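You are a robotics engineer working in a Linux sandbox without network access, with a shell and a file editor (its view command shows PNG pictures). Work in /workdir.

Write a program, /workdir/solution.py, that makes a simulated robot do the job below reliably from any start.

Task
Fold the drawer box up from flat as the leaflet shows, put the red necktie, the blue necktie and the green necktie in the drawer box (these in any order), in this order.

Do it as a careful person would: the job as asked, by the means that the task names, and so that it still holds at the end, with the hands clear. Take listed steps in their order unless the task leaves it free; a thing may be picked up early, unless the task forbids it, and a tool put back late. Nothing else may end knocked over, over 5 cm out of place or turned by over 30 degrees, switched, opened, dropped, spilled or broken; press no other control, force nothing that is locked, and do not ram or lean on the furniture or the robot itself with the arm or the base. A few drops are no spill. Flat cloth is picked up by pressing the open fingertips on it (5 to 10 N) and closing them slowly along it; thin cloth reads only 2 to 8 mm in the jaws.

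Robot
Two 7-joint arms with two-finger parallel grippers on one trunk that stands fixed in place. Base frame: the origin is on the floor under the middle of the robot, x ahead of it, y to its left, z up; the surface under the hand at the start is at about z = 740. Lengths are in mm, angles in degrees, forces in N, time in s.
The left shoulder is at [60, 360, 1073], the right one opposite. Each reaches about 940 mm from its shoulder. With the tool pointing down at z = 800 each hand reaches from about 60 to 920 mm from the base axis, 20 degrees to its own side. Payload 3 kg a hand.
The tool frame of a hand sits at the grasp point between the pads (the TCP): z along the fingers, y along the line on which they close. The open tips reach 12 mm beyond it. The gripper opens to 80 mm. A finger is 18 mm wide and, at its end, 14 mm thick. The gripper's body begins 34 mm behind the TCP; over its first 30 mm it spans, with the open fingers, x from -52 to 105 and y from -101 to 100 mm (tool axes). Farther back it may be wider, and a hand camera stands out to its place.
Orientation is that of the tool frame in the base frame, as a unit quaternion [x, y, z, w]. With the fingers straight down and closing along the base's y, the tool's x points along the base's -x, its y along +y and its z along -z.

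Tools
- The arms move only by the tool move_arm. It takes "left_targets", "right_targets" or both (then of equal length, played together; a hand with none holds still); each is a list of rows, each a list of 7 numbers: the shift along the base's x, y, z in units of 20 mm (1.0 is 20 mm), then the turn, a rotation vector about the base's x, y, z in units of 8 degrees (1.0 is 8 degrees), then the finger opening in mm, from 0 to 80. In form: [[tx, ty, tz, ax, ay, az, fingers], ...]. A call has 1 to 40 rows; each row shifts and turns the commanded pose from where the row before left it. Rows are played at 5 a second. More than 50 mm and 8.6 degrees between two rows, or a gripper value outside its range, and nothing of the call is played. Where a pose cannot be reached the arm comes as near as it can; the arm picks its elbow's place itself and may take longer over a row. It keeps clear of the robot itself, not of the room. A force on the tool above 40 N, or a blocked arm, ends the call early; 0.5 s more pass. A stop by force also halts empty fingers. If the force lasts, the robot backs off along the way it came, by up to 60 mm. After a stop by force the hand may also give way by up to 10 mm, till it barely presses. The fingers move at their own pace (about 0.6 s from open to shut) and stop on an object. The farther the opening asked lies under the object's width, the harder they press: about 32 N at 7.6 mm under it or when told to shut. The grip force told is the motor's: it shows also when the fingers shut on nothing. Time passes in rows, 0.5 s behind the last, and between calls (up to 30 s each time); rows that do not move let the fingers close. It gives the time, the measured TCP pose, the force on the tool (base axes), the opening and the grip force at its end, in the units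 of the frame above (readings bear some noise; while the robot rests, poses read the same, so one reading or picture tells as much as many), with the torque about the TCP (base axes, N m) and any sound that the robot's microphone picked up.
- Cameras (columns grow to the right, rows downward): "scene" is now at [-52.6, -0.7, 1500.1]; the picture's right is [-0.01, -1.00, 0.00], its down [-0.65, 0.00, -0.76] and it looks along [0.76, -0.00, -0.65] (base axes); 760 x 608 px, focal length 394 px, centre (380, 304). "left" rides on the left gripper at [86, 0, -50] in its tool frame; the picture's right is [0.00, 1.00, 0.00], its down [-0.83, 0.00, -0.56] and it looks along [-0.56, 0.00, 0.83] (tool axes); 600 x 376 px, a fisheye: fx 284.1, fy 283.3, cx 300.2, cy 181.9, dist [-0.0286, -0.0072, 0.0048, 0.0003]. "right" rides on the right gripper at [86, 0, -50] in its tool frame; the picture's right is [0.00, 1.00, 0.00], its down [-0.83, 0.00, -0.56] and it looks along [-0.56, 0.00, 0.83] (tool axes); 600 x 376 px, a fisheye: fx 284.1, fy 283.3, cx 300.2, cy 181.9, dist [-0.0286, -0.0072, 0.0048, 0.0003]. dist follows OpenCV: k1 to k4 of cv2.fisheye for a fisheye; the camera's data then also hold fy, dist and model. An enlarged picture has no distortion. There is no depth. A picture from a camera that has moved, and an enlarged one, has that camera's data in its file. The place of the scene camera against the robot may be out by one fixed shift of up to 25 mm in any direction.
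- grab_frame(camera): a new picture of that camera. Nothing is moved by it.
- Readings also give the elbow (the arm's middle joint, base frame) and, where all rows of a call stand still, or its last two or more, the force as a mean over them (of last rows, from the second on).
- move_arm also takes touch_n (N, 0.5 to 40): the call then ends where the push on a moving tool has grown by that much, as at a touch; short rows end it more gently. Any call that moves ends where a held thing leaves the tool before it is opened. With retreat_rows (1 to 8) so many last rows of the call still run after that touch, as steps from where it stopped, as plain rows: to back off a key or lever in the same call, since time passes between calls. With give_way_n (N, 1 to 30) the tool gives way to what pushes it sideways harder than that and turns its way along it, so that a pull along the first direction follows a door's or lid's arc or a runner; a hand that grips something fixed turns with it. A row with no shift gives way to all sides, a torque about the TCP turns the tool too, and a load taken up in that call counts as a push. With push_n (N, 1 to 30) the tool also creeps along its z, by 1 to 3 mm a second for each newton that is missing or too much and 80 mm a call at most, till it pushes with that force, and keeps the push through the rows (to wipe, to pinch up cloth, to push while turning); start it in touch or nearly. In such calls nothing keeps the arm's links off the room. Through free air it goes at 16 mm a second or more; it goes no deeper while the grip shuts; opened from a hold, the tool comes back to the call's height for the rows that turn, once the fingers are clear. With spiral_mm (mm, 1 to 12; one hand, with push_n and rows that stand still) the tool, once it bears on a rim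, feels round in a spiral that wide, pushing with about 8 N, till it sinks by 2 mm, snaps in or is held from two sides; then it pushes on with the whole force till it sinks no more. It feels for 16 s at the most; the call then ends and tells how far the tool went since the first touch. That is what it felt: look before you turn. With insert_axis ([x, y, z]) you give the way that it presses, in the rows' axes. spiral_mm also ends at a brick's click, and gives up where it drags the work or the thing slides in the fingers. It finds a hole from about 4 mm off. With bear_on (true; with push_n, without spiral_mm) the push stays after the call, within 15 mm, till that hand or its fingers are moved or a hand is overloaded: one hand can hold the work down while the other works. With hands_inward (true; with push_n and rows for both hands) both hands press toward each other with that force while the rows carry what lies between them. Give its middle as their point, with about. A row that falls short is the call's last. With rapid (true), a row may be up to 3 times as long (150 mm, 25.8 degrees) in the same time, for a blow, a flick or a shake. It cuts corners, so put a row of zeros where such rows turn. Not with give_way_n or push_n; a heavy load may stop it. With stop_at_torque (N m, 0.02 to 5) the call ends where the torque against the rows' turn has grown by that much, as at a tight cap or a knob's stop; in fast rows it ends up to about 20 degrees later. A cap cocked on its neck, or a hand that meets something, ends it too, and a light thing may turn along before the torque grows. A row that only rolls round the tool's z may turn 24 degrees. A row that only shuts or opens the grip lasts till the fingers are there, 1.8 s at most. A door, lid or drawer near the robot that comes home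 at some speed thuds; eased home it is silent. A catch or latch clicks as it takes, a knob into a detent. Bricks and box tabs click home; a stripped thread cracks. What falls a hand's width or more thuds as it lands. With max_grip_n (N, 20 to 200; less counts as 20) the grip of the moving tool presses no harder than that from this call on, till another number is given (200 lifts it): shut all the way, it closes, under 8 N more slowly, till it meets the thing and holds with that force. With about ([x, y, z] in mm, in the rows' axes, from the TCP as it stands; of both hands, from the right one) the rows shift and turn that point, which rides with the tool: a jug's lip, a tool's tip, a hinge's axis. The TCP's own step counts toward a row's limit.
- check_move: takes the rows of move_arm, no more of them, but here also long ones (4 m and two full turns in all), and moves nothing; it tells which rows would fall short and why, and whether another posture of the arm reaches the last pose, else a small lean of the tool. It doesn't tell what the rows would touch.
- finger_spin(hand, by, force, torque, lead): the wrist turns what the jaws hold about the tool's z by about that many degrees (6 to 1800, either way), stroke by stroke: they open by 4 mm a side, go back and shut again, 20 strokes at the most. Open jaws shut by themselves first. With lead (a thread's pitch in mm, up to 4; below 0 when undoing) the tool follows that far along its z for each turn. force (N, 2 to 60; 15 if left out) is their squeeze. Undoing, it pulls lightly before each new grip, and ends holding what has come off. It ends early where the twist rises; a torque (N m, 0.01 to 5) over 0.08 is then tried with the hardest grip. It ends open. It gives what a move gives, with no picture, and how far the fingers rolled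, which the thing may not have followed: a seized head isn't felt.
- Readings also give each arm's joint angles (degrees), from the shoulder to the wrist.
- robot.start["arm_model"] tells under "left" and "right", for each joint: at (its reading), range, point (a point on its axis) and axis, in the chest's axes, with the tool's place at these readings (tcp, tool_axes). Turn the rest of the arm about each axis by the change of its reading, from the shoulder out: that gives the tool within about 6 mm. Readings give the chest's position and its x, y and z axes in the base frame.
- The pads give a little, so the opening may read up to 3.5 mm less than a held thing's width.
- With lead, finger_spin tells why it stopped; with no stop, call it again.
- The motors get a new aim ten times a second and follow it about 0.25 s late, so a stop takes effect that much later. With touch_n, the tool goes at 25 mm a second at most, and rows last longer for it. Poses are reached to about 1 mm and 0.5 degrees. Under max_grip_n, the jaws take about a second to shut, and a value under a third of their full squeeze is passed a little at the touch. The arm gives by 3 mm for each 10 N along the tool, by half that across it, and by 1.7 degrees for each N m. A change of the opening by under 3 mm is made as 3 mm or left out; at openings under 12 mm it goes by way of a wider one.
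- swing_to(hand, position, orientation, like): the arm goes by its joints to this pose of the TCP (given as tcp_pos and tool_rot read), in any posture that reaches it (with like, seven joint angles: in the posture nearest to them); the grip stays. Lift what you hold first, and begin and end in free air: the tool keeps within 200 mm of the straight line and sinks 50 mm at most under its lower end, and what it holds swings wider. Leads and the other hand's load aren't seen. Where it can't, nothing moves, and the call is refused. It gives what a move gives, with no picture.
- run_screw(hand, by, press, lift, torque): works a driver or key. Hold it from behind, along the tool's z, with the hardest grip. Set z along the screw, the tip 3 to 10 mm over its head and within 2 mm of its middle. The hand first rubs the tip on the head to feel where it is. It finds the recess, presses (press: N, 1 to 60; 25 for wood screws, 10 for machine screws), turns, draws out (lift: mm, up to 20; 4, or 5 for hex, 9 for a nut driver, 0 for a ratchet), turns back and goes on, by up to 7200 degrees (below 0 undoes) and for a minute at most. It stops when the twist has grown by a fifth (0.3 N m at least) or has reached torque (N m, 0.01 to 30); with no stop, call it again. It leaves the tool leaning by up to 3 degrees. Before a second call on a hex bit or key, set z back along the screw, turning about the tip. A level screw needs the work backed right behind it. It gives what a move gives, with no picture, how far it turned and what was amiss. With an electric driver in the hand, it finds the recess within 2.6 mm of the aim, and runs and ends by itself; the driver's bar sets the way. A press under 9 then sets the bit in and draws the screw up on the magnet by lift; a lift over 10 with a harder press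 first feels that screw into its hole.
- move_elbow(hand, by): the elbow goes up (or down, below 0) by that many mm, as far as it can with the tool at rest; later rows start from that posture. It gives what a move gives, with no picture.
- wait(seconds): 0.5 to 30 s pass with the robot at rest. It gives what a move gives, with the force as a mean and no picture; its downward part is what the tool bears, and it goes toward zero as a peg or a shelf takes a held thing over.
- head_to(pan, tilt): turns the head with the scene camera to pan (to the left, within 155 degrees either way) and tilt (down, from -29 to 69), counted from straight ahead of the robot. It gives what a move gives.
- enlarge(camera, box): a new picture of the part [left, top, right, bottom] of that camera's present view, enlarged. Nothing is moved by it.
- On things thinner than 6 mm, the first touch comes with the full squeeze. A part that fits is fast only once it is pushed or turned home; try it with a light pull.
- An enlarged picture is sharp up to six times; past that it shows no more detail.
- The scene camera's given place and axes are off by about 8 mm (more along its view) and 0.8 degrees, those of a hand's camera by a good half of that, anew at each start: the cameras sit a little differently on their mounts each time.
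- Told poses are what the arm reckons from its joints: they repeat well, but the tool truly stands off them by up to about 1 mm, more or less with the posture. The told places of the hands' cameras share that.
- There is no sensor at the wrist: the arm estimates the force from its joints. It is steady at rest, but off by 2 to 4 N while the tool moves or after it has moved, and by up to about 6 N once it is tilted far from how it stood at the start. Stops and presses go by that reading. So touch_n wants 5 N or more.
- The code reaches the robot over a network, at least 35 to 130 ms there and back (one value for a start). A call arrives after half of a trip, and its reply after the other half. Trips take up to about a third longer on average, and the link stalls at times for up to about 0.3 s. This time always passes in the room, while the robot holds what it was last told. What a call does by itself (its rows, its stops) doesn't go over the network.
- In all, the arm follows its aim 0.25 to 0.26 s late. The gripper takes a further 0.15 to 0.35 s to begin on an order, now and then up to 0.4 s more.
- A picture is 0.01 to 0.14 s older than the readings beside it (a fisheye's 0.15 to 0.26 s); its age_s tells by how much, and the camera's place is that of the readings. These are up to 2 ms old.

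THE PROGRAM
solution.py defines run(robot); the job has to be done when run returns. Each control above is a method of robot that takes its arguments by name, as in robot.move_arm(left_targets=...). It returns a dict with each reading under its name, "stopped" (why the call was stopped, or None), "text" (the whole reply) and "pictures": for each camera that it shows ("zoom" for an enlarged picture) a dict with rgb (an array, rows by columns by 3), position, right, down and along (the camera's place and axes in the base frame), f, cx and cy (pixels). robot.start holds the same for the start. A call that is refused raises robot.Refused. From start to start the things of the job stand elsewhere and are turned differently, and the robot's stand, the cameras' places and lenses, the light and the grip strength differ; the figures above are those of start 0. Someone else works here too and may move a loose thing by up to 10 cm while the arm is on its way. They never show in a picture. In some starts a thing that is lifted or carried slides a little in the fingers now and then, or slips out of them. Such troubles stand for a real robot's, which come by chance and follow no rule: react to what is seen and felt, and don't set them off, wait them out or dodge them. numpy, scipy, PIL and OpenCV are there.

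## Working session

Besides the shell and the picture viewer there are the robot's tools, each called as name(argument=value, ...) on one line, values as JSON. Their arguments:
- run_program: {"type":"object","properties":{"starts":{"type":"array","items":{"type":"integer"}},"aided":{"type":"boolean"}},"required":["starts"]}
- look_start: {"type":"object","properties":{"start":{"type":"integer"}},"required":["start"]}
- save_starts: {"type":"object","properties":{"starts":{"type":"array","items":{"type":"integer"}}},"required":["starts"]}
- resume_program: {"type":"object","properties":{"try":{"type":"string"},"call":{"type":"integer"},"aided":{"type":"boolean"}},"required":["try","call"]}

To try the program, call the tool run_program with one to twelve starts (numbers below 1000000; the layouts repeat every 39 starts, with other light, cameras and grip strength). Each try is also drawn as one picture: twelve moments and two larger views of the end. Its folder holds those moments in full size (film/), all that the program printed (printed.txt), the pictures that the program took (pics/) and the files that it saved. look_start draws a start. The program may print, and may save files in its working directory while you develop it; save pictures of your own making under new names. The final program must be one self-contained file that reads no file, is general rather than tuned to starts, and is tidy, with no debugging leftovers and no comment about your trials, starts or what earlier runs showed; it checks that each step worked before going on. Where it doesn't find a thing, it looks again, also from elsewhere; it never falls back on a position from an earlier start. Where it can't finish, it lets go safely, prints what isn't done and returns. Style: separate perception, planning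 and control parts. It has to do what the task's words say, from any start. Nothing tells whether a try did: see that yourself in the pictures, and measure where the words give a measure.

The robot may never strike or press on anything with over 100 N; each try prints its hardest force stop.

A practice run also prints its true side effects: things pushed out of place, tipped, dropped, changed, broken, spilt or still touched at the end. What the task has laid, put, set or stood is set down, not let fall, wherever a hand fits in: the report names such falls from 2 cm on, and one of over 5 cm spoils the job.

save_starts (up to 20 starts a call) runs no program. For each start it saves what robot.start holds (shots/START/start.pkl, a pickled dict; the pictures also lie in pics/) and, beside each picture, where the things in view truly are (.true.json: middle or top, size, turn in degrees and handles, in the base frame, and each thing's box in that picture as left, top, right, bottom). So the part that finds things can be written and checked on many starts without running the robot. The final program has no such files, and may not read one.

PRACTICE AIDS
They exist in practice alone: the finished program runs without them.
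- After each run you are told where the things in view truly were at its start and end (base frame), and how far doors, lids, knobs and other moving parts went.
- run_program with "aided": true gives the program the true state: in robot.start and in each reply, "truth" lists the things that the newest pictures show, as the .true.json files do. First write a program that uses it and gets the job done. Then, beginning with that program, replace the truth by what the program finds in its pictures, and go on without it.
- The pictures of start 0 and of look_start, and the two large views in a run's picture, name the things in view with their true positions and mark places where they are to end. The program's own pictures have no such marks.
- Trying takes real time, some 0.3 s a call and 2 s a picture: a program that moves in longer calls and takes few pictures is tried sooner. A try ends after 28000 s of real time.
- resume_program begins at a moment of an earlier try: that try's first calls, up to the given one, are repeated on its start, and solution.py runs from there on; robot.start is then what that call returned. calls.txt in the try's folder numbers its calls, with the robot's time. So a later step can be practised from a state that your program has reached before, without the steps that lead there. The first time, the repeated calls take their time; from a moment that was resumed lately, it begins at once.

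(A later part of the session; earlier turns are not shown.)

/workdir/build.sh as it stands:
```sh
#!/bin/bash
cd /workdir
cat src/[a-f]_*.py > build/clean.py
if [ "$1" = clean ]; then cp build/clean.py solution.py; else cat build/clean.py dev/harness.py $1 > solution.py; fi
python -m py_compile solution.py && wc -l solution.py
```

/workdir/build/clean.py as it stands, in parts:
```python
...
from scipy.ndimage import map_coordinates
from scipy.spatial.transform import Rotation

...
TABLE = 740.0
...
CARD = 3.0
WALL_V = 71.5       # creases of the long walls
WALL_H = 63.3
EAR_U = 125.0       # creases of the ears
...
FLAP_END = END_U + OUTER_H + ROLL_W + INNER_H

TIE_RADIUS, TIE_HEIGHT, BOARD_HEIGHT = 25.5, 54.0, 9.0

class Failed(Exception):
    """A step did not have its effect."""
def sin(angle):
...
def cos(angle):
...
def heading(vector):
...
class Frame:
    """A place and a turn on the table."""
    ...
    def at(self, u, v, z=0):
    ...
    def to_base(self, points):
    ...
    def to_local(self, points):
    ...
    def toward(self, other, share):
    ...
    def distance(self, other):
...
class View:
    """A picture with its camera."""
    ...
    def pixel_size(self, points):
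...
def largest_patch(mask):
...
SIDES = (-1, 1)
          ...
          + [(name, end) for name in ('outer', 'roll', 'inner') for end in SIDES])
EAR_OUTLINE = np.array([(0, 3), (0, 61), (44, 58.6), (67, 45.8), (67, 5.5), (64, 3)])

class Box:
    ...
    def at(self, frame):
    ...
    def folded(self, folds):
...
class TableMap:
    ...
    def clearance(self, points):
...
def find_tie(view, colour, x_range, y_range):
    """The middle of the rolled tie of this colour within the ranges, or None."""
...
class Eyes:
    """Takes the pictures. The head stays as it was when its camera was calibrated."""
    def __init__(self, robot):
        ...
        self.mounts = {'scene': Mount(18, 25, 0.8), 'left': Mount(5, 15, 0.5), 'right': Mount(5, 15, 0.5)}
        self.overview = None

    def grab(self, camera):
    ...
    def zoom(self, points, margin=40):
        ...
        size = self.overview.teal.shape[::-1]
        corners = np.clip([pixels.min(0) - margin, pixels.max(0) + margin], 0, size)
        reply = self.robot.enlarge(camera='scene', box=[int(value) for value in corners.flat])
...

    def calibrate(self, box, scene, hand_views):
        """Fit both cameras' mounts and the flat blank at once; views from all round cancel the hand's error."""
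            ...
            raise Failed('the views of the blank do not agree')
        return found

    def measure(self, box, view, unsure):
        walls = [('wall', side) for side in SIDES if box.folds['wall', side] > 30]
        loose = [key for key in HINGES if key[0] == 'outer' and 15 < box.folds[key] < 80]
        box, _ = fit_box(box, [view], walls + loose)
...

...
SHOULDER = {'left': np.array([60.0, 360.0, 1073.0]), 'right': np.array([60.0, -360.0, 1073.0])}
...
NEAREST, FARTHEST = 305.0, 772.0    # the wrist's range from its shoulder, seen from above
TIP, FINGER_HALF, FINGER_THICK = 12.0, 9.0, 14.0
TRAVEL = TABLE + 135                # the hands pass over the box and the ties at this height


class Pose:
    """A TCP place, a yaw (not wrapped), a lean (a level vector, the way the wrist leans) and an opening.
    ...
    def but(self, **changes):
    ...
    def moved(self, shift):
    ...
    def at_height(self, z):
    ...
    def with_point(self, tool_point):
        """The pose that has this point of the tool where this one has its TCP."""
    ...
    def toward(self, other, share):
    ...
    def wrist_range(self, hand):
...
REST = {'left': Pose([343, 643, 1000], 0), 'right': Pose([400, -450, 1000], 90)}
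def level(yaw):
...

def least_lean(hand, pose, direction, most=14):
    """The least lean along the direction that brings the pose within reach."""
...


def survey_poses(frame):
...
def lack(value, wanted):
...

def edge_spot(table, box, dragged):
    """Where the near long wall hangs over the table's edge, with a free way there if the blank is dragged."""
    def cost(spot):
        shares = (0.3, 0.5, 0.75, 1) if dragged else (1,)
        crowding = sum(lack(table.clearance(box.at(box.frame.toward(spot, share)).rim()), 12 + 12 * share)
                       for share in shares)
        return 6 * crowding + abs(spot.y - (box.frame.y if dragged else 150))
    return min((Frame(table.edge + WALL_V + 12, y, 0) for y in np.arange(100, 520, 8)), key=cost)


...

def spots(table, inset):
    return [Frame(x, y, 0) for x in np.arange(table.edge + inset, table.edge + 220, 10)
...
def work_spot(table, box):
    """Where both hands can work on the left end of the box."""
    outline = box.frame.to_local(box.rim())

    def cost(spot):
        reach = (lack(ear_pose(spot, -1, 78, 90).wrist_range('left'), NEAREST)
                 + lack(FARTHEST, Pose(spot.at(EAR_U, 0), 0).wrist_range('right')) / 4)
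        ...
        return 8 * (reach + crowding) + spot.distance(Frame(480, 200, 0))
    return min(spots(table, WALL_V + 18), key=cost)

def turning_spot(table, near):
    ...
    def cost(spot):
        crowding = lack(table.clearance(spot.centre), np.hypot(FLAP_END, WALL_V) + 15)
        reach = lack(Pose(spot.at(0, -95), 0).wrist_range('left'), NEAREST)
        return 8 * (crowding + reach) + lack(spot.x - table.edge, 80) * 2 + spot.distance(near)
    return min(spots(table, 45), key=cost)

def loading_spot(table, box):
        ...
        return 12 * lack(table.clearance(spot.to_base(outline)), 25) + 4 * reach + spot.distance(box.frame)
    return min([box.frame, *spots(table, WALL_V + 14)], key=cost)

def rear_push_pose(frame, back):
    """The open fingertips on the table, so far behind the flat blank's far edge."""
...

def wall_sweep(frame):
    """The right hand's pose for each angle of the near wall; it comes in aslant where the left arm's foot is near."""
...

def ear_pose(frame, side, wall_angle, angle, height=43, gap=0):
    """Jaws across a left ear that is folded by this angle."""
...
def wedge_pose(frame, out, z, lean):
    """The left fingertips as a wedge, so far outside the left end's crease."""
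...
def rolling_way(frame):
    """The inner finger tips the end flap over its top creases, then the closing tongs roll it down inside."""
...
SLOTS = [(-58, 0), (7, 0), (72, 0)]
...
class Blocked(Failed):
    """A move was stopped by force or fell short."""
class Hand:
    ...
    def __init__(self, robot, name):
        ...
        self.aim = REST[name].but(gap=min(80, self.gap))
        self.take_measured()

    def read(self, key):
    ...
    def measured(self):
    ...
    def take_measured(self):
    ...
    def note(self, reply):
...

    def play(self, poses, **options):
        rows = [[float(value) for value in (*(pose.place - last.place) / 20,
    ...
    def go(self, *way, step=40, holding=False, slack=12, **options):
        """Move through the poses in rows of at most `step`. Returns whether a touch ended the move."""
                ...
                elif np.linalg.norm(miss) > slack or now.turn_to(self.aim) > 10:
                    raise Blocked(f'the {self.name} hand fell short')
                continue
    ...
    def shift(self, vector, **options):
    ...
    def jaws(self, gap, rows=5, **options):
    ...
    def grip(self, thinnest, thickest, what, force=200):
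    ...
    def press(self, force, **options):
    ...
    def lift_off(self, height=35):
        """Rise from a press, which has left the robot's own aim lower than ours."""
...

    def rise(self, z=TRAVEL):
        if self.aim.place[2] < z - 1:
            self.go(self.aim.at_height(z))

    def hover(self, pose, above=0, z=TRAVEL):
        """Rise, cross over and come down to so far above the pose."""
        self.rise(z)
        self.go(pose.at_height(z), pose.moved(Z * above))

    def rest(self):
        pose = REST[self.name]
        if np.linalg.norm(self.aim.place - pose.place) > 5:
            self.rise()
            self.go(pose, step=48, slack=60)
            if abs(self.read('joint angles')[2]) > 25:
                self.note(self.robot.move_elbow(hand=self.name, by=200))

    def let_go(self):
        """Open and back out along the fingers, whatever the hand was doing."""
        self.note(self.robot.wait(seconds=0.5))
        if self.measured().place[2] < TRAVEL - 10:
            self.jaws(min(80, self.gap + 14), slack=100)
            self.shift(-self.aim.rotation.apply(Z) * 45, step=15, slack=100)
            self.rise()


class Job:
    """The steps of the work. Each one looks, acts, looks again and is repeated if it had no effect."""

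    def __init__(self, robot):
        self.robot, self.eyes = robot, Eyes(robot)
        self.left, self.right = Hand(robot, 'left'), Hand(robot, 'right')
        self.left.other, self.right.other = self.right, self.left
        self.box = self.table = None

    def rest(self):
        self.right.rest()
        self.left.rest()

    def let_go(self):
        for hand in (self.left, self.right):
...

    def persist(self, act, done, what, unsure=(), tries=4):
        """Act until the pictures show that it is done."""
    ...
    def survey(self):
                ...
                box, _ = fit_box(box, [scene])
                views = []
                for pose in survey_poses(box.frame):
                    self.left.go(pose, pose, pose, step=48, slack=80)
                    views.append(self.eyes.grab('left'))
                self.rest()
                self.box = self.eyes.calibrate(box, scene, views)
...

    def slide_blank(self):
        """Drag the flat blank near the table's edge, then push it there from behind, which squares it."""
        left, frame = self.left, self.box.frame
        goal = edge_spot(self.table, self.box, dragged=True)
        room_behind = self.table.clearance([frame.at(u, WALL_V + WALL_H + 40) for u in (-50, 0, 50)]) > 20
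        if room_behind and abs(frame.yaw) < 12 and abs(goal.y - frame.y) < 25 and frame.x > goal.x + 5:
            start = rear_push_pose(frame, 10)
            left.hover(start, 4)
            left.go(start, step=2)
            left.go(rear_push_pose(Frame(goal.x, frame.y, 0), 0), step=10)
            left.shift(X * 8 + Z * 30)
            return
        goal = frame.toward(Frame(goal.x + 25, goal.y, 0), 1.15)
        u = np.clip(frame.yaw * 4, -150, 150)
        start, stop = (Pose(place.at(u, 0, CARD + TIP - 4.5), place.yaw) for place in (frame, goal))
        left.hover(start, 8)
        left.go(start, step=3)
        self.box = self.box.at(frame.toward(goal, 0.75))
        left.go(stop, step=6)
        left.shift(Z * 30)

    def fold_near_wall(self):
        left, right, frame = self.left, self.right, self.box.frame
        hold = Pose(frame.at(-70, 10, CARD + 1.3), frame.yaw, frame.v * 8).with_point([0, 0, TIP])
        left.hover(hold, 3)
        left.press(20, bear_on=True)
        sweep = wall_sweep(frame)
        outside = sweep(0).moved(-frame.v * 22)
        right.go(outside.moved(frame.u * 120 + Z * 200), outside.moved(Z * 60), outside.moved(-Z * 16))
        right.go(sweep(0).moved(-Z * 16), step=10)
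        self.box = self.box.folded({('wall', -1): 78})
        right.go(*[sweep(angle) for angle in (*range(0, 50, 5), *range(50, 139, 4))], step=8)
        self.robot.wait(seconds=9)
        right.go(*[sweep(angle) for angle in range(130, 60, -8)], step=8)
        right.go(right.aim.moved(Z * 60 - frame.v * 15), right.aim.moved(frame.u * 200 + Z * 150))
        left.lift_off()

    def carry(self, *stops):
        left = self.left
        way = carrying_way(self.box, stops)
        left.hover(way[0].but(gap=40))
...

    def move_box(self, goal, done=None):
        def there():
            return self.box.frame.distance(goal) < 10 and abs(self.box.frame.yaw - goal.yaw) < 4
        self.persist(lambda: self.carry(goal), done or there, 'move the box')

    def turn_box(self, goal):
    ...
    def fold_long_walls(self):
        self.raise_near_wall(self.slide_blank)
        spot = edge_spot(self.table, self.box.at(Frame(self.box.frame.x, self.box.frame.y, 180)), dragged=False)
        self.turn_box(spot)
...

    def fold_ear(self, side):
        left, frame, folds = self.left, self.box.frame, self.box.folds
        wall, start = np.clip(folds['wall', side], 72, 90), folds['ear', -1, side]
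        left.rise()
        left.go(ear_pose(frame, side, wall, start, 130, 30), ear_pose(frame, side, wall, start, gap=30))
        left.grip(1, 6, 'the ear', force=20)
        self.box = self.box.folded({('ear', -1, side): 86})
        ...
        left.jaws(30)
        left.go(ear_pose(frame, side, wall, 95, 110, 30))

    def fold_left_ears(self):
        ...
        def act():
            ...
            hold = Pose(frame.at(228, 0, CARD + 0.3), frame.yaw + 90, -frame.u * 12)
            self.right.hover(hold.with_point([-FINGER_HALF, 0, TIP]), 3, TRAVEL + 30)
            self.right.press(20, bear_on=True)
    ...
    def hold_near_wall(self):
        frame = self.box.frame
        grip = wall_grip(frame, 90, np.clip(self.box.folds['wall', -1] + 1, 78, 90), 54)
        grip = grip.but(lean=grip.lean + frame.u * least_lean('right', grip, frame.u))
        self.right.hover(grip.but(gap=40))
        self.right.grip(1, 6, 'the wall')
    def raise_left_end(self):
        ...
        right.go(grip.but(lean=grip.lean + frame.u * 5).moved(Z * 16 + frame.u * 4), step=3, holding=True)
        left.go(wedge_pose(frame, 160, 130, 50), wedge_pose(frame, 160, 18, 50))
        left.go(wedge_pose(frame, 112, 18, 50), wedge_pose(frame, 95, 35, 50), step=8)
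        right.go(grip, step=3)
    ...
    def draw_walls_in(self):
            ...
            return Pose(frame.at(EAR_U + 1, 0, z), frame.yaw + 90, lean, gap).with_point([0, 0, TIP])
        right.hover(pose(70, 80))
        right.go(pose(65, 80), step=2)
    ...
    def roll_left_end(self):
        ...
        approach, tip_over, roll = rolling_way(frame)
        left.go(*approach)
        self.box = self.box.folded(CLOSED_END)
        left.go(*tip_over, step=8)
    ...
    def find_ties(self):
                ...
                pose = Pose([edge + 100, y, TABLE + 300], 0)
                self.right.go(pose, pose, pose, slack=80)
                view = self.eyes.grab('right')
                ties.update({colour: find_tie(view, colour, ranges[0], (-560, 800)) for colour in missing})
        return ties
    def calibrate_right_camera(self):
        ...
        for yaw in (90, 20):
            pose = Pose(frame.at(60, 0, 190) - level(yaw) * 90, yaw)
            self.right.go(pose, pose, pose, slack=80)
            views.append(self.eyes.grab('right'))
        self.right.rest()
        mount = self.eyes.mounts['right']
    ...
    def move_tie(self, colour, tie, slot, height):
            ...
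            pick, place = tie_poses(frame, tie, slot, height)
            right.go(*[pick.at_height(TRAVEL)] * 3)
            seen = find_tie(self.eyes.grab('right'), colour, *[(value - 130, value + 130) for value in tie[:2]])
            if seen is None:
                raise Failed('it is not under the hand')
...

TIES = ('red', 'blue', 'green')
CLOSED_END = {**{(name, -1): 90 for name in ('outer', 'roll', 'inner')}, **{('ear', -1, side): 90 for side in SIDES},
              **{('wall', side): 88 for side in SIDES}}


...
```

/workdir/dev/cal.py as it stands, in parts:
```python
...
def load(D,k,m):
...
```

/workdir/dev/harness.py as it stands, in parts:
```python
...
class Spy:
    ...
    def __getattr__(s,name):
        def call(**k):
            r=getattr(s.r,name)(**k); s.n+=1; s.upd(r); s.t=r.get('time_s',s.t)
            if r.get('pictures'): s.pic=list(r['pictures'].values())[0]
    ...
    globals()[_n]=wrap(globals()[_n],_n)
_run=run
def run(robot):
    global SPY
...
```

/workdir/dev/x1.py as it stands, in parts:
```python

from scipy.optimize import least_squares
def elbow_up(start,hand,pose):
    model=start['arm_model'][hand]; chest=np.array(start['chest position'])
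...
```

```bash
cd /workdir && python - <<'E'
import re
def sub(path,a,b,n=1):
    s=open(path).read(); assert s.count(a)>=1,(path,a); assert n==0 or s.count(a)==n,(path,a,s.count(a)); open(path,'w').write(s.replace(a,b))
def block(path,start,end,new):
    s=open(path).read(); i=s.index(start); j=s.index(end,i+1) if end else len(s); open(path,'w').write(s[:i]+new+s[j:])
open('dev/ed.py','w').write('''def sub(path,a,b,n=1):
    s=open(path).read(); assert s.count(a)>=1,(path,a); assert n==0 or s.count(a)==n,(path,a,s.count(a)); open(path,'w').write(s.replace(a,b))
def block(path,start,end,new):
    s=open(path).read(); i=s.index(start); j=s.index(end,i+1) if end else len(s); open(path,'w').write(s[:i]+new+s[j:])
A,B,C,D,H,J=['/workdir/src/'+n+'.py' for n in ('a_head','b_view','c_table','d_plan','e_hand','f_job')]
''')
A,B,C,D,H,J=['src/'+n+'.py' for n in ('a_head','b_view','c_table','d_plan','e_hand','f_job')]
sub(A,"from scipy.spatial","from scipy.optimize import least_squares\nfrom scipy.spatial")
sub(A,"TIE_RADIUS, TIE_HEIGHT","TIES = ('red', 'blue', 'green')\nTIE_RADIUS, TIE_HEIGHT")
sub(B,"EAR_OUTLINE = np","""CLOSED_END = {**{(name, -1): 90 for name in ('outer', 'roll', 'inner')}, **{('ear', -1, side): 90 for side in SIDES},
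              **{('wall', side): 88 for side in SIDES}}
EAR_OUTLINE = np""")
block(J,"TIES = ('red'","def run","")

# ---- eyes: change detection
sub(C,"        self.overview = None\n","        self.overview = self.window = self.last_look = None\n")
block(C,"        corners = np.clip([pixels.min(0)","    def calibrate",'''        self.window = [int(value) for value in np.clip([pixels.min(0) - margin, pixels.max(0) + margin], 0, size).flat]
        return self.enlarge(self.window)

    def enlarge(self, window):
        return View(self.robot.enlarge(camera='scene', box=window)['pictures']['zoom'], self.mounts['scene'])

    def new_teal(self, box):
        """The area in mm2 that has turned teal since the last look; a hand in the way only hides teal."""
        window, before = self.last_look
        size = before.pixel_size(box.frame.centre)
        known = cv2.dilate((before.teal > 0.3).astype('u1'), np.ones((2 * int(4 / size) + 1,) * 2))
        return largest_patch((self.enlarge(window).teal > 0.7) & (known == 0)).sum() * size ** 2

''')
sub(C,"    def measure(self, box, view, unsure):\n","    def measure(self, box, view, unsure):\n        self.last_look = self.window, view\n")
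sub(C,"        return found\n\n    def measure","        self.last_look = self.window, scene\n        return found\n\n    def measure")

# ---- planning
sub(D,"def least_lean(",'''def elbow_up(start, hand, pose):
    """The joint angles that reach the pose with the elbow straight over the arm."""
    model = start['arm_model'][hand]

    def misfit(angles):
        place, rotation = np.array(model['tcp']), Rotation.from_matrix(np.transpose(model['tool_axes']))
        joints = zip(np.insert(angles, 2, 0) - model['at'], model['point'], model['axis'])
        for change, point, axis in reversed(list(joints)):
            turn = Rotation.from_rotvec(np.multiply(axis, change), degrees=True)
            place, rotation = point + turn.apply(place - point), turn * rotation
        return np.r_[start['chest position'] + place - pose.place, 300 * (rotation * pose.rotation.inv()).as_rotvec()]
    sign, bearing = 1 if hand == 'right' else -1, heading(pose.place - SHOULDER[hand])
    return np.insert(least_squares(misfit, [sign * bearing, 30, 100, 0, 50, sign * (bearing - pose.yaw)]).x, 2, 0)


def least_lean(''')
block(D,"def edge_spot","def spots",'''def crowding(table, box, spot, margin):
    """How much the box, slid straight to the spot, lacks of the margin to other things."""
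    rim = box.frame.to_local(box.rim())
    return sum(lack(table.clearance(box.frame.toward(spot, share).to_base(rim)), margin * share)
               for share in (0.25, 0.5, 0.75, 1))


def edge_spot(table, box):
    """Where the near long wall hangs over the table's edge, and the right hand has room in front of it."""
    def cost(spot):
        cramped = lack(wall_sweep(spot, 0)(0).wrist_range('left'), 220)
        return 50 * crowding(table, box, spot, 20) + 3 * cramped + abs(spot.y - box.frame.y)
    return min((Frame(table.edge + WALL_V + 25, y, 0) for y in np.arange(120, 520, 6)), key=cost)


def overhangs(table, frame):
    return abs(frame.yaw) < 7 and 12 < frame.at(SWEEP_U, -WALL_V)[0] - table.edge < 38


''')
block(D,"    outline = box.frame.to_local(box.rim())\n\n    def cost(spot):\n        reach = (lack(ear","    return min(spots(table, WALL_V + 18)",'''    def cost(spot):
        reach = (lack(ear_pose(spot, -1, 78, 90).wrist_range('left'), NEAREST)
                 + lack(FARTHEST, Pose(spot.at(EAR_U, 0), 0).wrist_range('right')) / 4)
        hemmed = lack(table.clearance([spot.at(u, 175) for u in (-175, -125, -75)]), 20)
        return 50 * crowding(table, box, spot, 20) + 8 * (reach + hemmed) + spot.distance(Frame(480, 200, 0))
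''')
block(D,"        crowding = lack(table.clearance(spot.centre)","    return min(spots(table, 45)",'''        hemmed = lack(table.clearance(spot.centre), np.hypot(FLAP_END, WALL_V) + 15)
        reach = lack(Pose(spot.at(0, -95), 0).wrist_range('left'), NEAREST)
        return 20 * hemmed + 8 * reach + 2 * lack(spot.x - table.edge, 80) + spot.distance(near)
''')
block(D,"    outline = box.frame.to_local(box.rim())\n\n    def cost(spot):\n        reach = lack(FARTHEST - 10","    return min([box.frame",'''    def cost(spot):
        reach = lack(FARTHEST - 10, Pose(spot.at(*SLOTS[0]), 0).wrist_range('right'))
        return 50 * crowding(table, box, spot, 25) + 4 * reach + spot.distance(box.frame)
''')
block(D,"def wall_sweep","def ear_pose",'''def wall_sweep(frame, swivel):
    """The right hand's pose for each angle of the near wall. Swivelled, it keeps farther from the left arm's foot."""
    def pose(angle):
        radial, normal = -frame.v * cos(angle) + Z * sin(angle), frame.v * sin(angle) + Z * cos(angle)
        contact = frame.at(SWEEP_U, -WALL_V, CARD / 2) + radial * 52 - normal * CARD / 2
        tool = Pose(contact, frame.yaw + 180 + swivel, -level(frame.yaw + swivel) * 45, 0 if swivel else 20)
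        return tool.with_point([FINGER_HALF, FINGER_THICK if swivel else 0, TIP])
    return pose


def way_under_wall(frame, swivel):
    """Down past the near wall's free edge and in under it."""
    under = wall_sweep(frame, swivel)(0).moved(-Z * 17)
    outside = under.moved(-frame.v * 20)
    return [outside.moved(Z * 75), outside, under]


def wall_grip(frame, side, u, angle, height):
    """Jaws across a long wall that stands at this angle; the hand's camera is on the box's right."""
    rise = side * frame.v * cos(angle) + Z * sin(angle)
    return Pose(frame.at(u, side * WALL_V, CARD / 2) + rise * height, frame.yaw + 90, side * frame.v * (90 - angle), 0)


def carrying_way(box, stops):
    """The left hand's poses that slide the box by a raised long wall through the stops."""
    frames = [box.frame]
    for stop in stops:
        start = frames[-1]
        count = int(max(abs(stop.yaw - start.yaw) / 6, stop.distance(start) / 15)) + 1
        frames += [start.toward(stop, (k + 1) / count) for k in range(count)]
    side = -1 if box.folds['wall', -1] > 60 else 1
    angle = np.clip(90 - 0.4 * (90 - box.folds['wall', side]), 84, 90)

    def way(u):
        return [wall_grip(frame, side, u, angle, 56).but(yaw=frame.yaw + 90 * side) for frame in frames]

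    def cost(u):
        return 10 * lack(min(pose.wrist_range('left') for pose in way(u)), NEAREST) + abs(u)
    return way(min(range(-90, 91, 30), key=cost))


''')
sub(D,"TRAVEL = TABLE + 135                # the hands pass over the box and the ties at this height\n",
"TRAVEL = TABLE + 135                # the hands pass over the box and the ties at this height\nSWEEP_U = 95.0                      # where along a long wall the right hand folds it\n")

# ---- hand
block(H,"    def play(","    def go(",'''    def targets(self, poses):
        return {f'{self.name}_targets': [
            np.r_[(pose.place - last.place) / 20, (pose.rotation * last.rotation.inv()).as_rotvec(degrees=True) / 8,
                  pose.gap].tolist() for last, pose in zip([self.aim, *poses], poses)]}

    def reaches(self, way):
        return 'fall short' not in self.robot.check_move(**self.targets(way))['text']

    def play(self, poses, **options):
        reply = self.note(self.robot.move_arm(**self.targets(poses), **options))
        self.aim = poses[-1]
        return reply['stopped']

''')
sub(H,"                    raise Blocked(f'the {self.name} hand fell short')","                    self.take_measured()\n                    raise Blocked(f'the {self.name} hand fell short')")
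block(H,"    def rise(",None,'''    def rise(self, z=TRAVEL):
        if self.aim.place[2] < z - 1:
            self.go(self.aim.at_height(z), slack=25)

    def swing(self, pose):
        """Cross free air by the joints, which brings the elbow up and the robot's aim back to ours."""
        self.rise()
        try:
            reply = self.note(self.robot.swing_to(
                hand=self.name, position=pose.place.tolist(), orientation=pose.rotation.as_quat().tolist(),
                like=elbow_up(self.robot.start, self.name, pose).tolist()))
        except self.robot.Refused:
            self.go(pose, pose, slack=40)
        else:
            self.aim = pose.but(gap=self.aim.gap)
            if not reply['stopped']:
                return
        self.take_measured()

    def hover(self, pose, z=TRAVEL):
        self.swing(pose.at_height(z))

    def descend(self, pose):
        """Come down with the fingers set, slowly from the height of the walls on."""
        self.go(*[self.aim.but(gap=pose.gap)] * 3, pose.at_height(max(pose.place[2], TABLE + 90)), step=20)
        self.go(pose, step=8)

    def rest(self):
        if np.linalg.norm(self.aim.place - REST[self.name].place) > 5:
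            self.swing(REST[self.name])

    def let_go(self):
        """Open and back out along the fingers, whatever the hand was doing."""
        self.note(self.robot.wait(seconds=0.5))
        if self.measured().place[2] < TRAVEL - 10:
            self.jaws(min(80, self.gap + 14), slack=100)
            self.shift(-self.aim.rotation.apply(Z) * 45, step=15, slack=100)
            self.rise()


''')

# ---- job
sub(J,"    def persist(",'''    def reach(self, hand, pose, z=TRAVEL):
        """Bring the hand to a pose at the box, unless the box was moved while the hand was on its way."""
        hand.hover(pose, z)
        self.check_unmoved()
        hand.descend(pose)

    def check_unmoved(self):
        if self.eyes.new_teal(self.box) > 200:
            raise Failed('the box was moved')

    def persist(''')
block(J,"    def slide_blank","    def move_box",'''    def slide_blank(self):
        """Drag the flat blank near the table's edge, then push it there from behind, which squares it."""
        left, frame = self.left, self.box.frame
        goal = edge_spot(self.table, self.box)
        room_behind = self.table.clearance([frame.at(u, WALL_V + WALL_H + 40) for u in (-50, 0, 50)]) > 20
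        if room_behind and abs(frame.yaw) < 12 and abs(goal.y - frame.y) < 20 and frame.x > goal.x + 3:
            start = rear_push_pose(frame, 10)
            self.reach(left, start.moved(Z * 4))
            left.go(start, step=2)
            self.box = self.box.at(Frame(goal.x, frame.y, 0))
            left.go(rear_push_pose(self.box.frame, 0), step=10)
            left.shift(X * 8 + Z * 30)
            return
        goal = frame.toward(Frame(goal.x + 25, goal.y, 0), 1.15)
        u = np.clip(frame.yaw * 4, -150, 150)
        start, stop = (Pose(place.at(u, 0, CARD + TIP - 4.5), place.yaw) for place in (frame, goal))
        self.reach(left, start.moved(Z * 8))
        left.go(start, step=3)
        self.box = self.box.at(frame.toward(goal, 0.75))
        left.go(stop, step=6)
        left.shift(Z * 30)

    def fold_near_wall(self):
        """Hold the floor down and fold the wall well past upright, for it springs back."""
        left, right, frame = self.left, self.right, self.box.frame
        right.swing(way_under_wall(frame, 0)[0].moved(frame.u * 140 + Z * 110))
        hold = Pose(frame.at(-70, 10, CARD + 1.3), frame.yaw, frame.v * 8).with_point([0, 0, TIP])
        self.reach(left, hold.moved(Z * 3))
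        left.press(20, bear_on=True)
        swivel = next((angle for angle in (0, 12) if right.reaches(way_under_wall(frame, angle))), 22)
        above, outside, under = way_under_wall(frame, swivel)
        right.go(above)
        right.go(outside, under, step=10)
        self.box = self.box.folded({('wall', -1): 78})
        sweep = wall_sweep(frame, swivel)
        right.go(*[sweep(angle) for angle in (*range(0, 50, 5), *range(50, 139, 4))], step=8)
        self.robot.wait(seconds=9)
        right.go(*[sweep(angle) for angle in range(130, 60, -8)], step=8)
        right.go(right.aim.moved(Z * 60 - frame.v * 15), right.aim.moved(frame.u * 140 + Z * 130))
        left.lift_off()

    def carry(self, *stops):
        left = self.left
        way = carrying_way(self.box, stops)
        self.reach(left, way[0].but(gap=40))
        left.grip(1, 6, 'the wall', force=25)
        held, start = way[0], self.box.frame
        try:
            left.go(*way[1:], holding=True)
        finally:
            turn = left.aim.yaw - held.yaw
            x, y, _ = left.aim.place + Rotation.from_euler('z', turn, degrees=True).apply(start.centre - held.place)
            self.box = self.box.at(Frame(x, y, start.yaw + turn))
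        left.jaws(40)

''')
sub(J,"def move_box(self, goal, done=None):","def move_box(self, goal):")
sub(J,"done or there, 'move","there, 'move")
block(J,"        spot = edge_spot(self.table, self.box.at(Frame","    def fold_ear(",'''        spot = edge_spot(self.table, self.box)
        self.turn_box(spot)
        self.raise_near_wall(lambda: self.carry(spot))

''')
sub(J,"""        left.rise()
        left.go(ear_pose(frame, side, wall, start, 130, 30), ear_pose(frame, side, wall, start, gap=30))
""","""        left.swing(ear_pose(frame, side, wall, start, 140))
        left.go(ear_pose(frame, side, wall, start, 130, 30), ear_pose(frame, side, wall, start, 85, 30), step=15)
        left.go(ear_pose(frame, side, wall, start, gap=30), step=10)
""")
sub(J,"self.right.hover(hold.with_point([-FINGER_HALF, 0, TIP]), 3, TRAVEL + 30)","self.reach(self.right, hold.with_point([-FINGER_HALF, 0, TIP]).moved(Z * 3), TRAVEL + 30)")
sub(J,"wall_grip(frame, 90, np.clip","wall_grip(frame, -1, 90, np.clip")
sub(J,"self.right.hover(grip.but(gap=40))","self.reach(self.right, grip.but(gap=40))")
sub(J,"        left.go(wedge_pose(frame, 160, 130, 50), wedge_pose(frame, 160, 18, 50))\n","        left.swing(wedge_pose(frame, 160, 160, 50))\n        left.descend(wedge_pose(frame, 160, 18, 50))\n")
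sub(J,"right.hover(pose(70, 80))","self.reach(right, pose(70, 80))")
sub(J,"        left.go(*approach)\n","        left.swing(approach[0].moved(Z * 30))\n        left.go(*approach)\n")
sub(J,"""                self.right.go(pose, pose, pose, slack=80)
                view = self.eyes.grab('right')
""","""                view = self.view_from(self.right, pose)
""")
sub(J,"""            pose = Pose(frame.at(60, 0, 190) - level(yaw) * 90, yaw)
            self.right.go(pose, pose, pose, slack=80)
            views.append(self.eyes.grab('right'))
""","""            views.append(self.view_from(self.right, Pose(frame.at(60, 0, 190) - level(yaw) * 90, yaw)))
""")
sub(J,"""                views = []
                for pose in survey_poses(box.frame):
                    self.left.go(pose, pose, pose, step=48, slack=80)
                    views.append(self.eyes.grab('left'))
""","""                views = [self.view_from(self.left, pose) for pose in survey_poses(box.frame)]
""")
sub(J,"    def reach(",'''    def view_from(self, hand, pose):
        hand.swing(pose)
        hand.jaws(80, 3, slack=80)
        return self.eyes.grab(hand.name)

    def reach(''')
sub(J,"""            right.go(*[pick.at_height(TRAVEL)] * 3)
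            seen = find_tie(self.eyes.grab('right'), colour, *[(value - 130, value + 130) for value in tie[:2]])
""","""            view = self.view_from(right, pick.at_height(TRAVEL))
            seen = find_tie(view, colour, *[(value - 130, value + 130) for value in tie[:2]])
""")
sub('dev/harness.py',"_run=run\n","""_nt=Eyes.new_teal
def nt(self,box):
    a=_nt(self,box); print('NEWTEAL',round(a),file=SPY.f,flush=True); return a
Eyes.new_teal=nt
_run=run
""")
sub('dev/harness.py',"r=getattr(s.r,name)(**k); s.n+=1;","""try: r=getattr(s.r,name)(**k)
            except s.Refused as e: print('REFUSED',name,str(e)[:300],k if name=='swing_to' else '',file=s.f,flush=True); raise
            s.n+=1;""")
sub('dev/harness.py',"            if h:\n","            if name=='check_move': line+=' '+r['text'][:150]\n            elif h:\n")
E
./build.sh; python - <<'E'
import pickle,time,numpy as np
exec(open('/workdir/build/clean.py').read())
st=pickle.load(open('/workdir/shots/37/start.pkl','rb'))
np.set_printoptions(precision=1,suppress=True)
f=Frame(480,220,0)
for h,p in [('left',REST['left']),('right',REST['right']),('left',wedge_pose(f,160,160,50)),('left',rolling_way(f)[0][0].moved(Z*30)),('left',ear_pose(f,-1,78,0,140)),('left',ear_pose(f,1,78,0,140)),('right',way_under_wall(f,0)[0].moved(f.u*140+Z*110))]+[('left',p) for p in survey_poses(f)]:
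    t=time.time(); print(h,elbow_up(st,h,p),round(time.time()-t,2))
E
```

```text
1335 solution.py
left [-45.  -20.    0.  151.3   0.   48.8 -45. ] 0.01
right [ -14.8  -29.6    0.   159.3   -0.    50.4 -104.8] 0.01
left [-37.6  14.1   0.  130.7  38.9  75.2  28.2] 0.01
left [-34.9  15.1   0.  128.4  37.9  70.8 -58.9] 0.01
left [ -4.4 -16.4   0.  177.4   7.6   7.   78.1] 0.01
left [ -3.4  17.8   0.  123.7  -0.9  50.4 -92.8] 0.01
right [ 60.6  -3.5   0.  153.7 -85.4  38.2 -44.4] 0.01
left [ 34.9 -13.6   0.  137.8   0.   55.8 104.9] 0.01
left [ 24.3 -36.2   0.  156.9   0.   59.4  24.3] 0.01
left [ -4.1 -20.2   0.  144.1   0.   56.  -94.1] 0.01
left [  15.6   -8.5    0.   132.5    0.    56.1 -154.4] 0.01
```

```bash
cd /workdir && python - <<'E'
exec(open('dev/ed.py').read())
sub(D,"ear_pose(spot, -1, 78, 90).wrist_range","ear_pose(spot, -1, 78, 0, 85).wrist_range")
sub(J,"""        left.swing(ear_pose(frame, side, wall, start, 140))
        left.go(ear_pose(frame, side, wall, start, 130, 30), ear_pose(frame, side, wall, start, 85, 30), step=15)
""","""        above = ear_pose(frame, side, wall, start, 85, 30)
        left.hover(above.but(lean=(0, 0, 0)))
        left.go(above, above, step=12)
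""")
sub(J,"left.go(ear_pose(frame, side, wall, 95, 110, 30))","left.go(ear_pose(frame, side, wall, 95, 100, 30))")
E
./build.sh
```

```text
1336 solution.py
```

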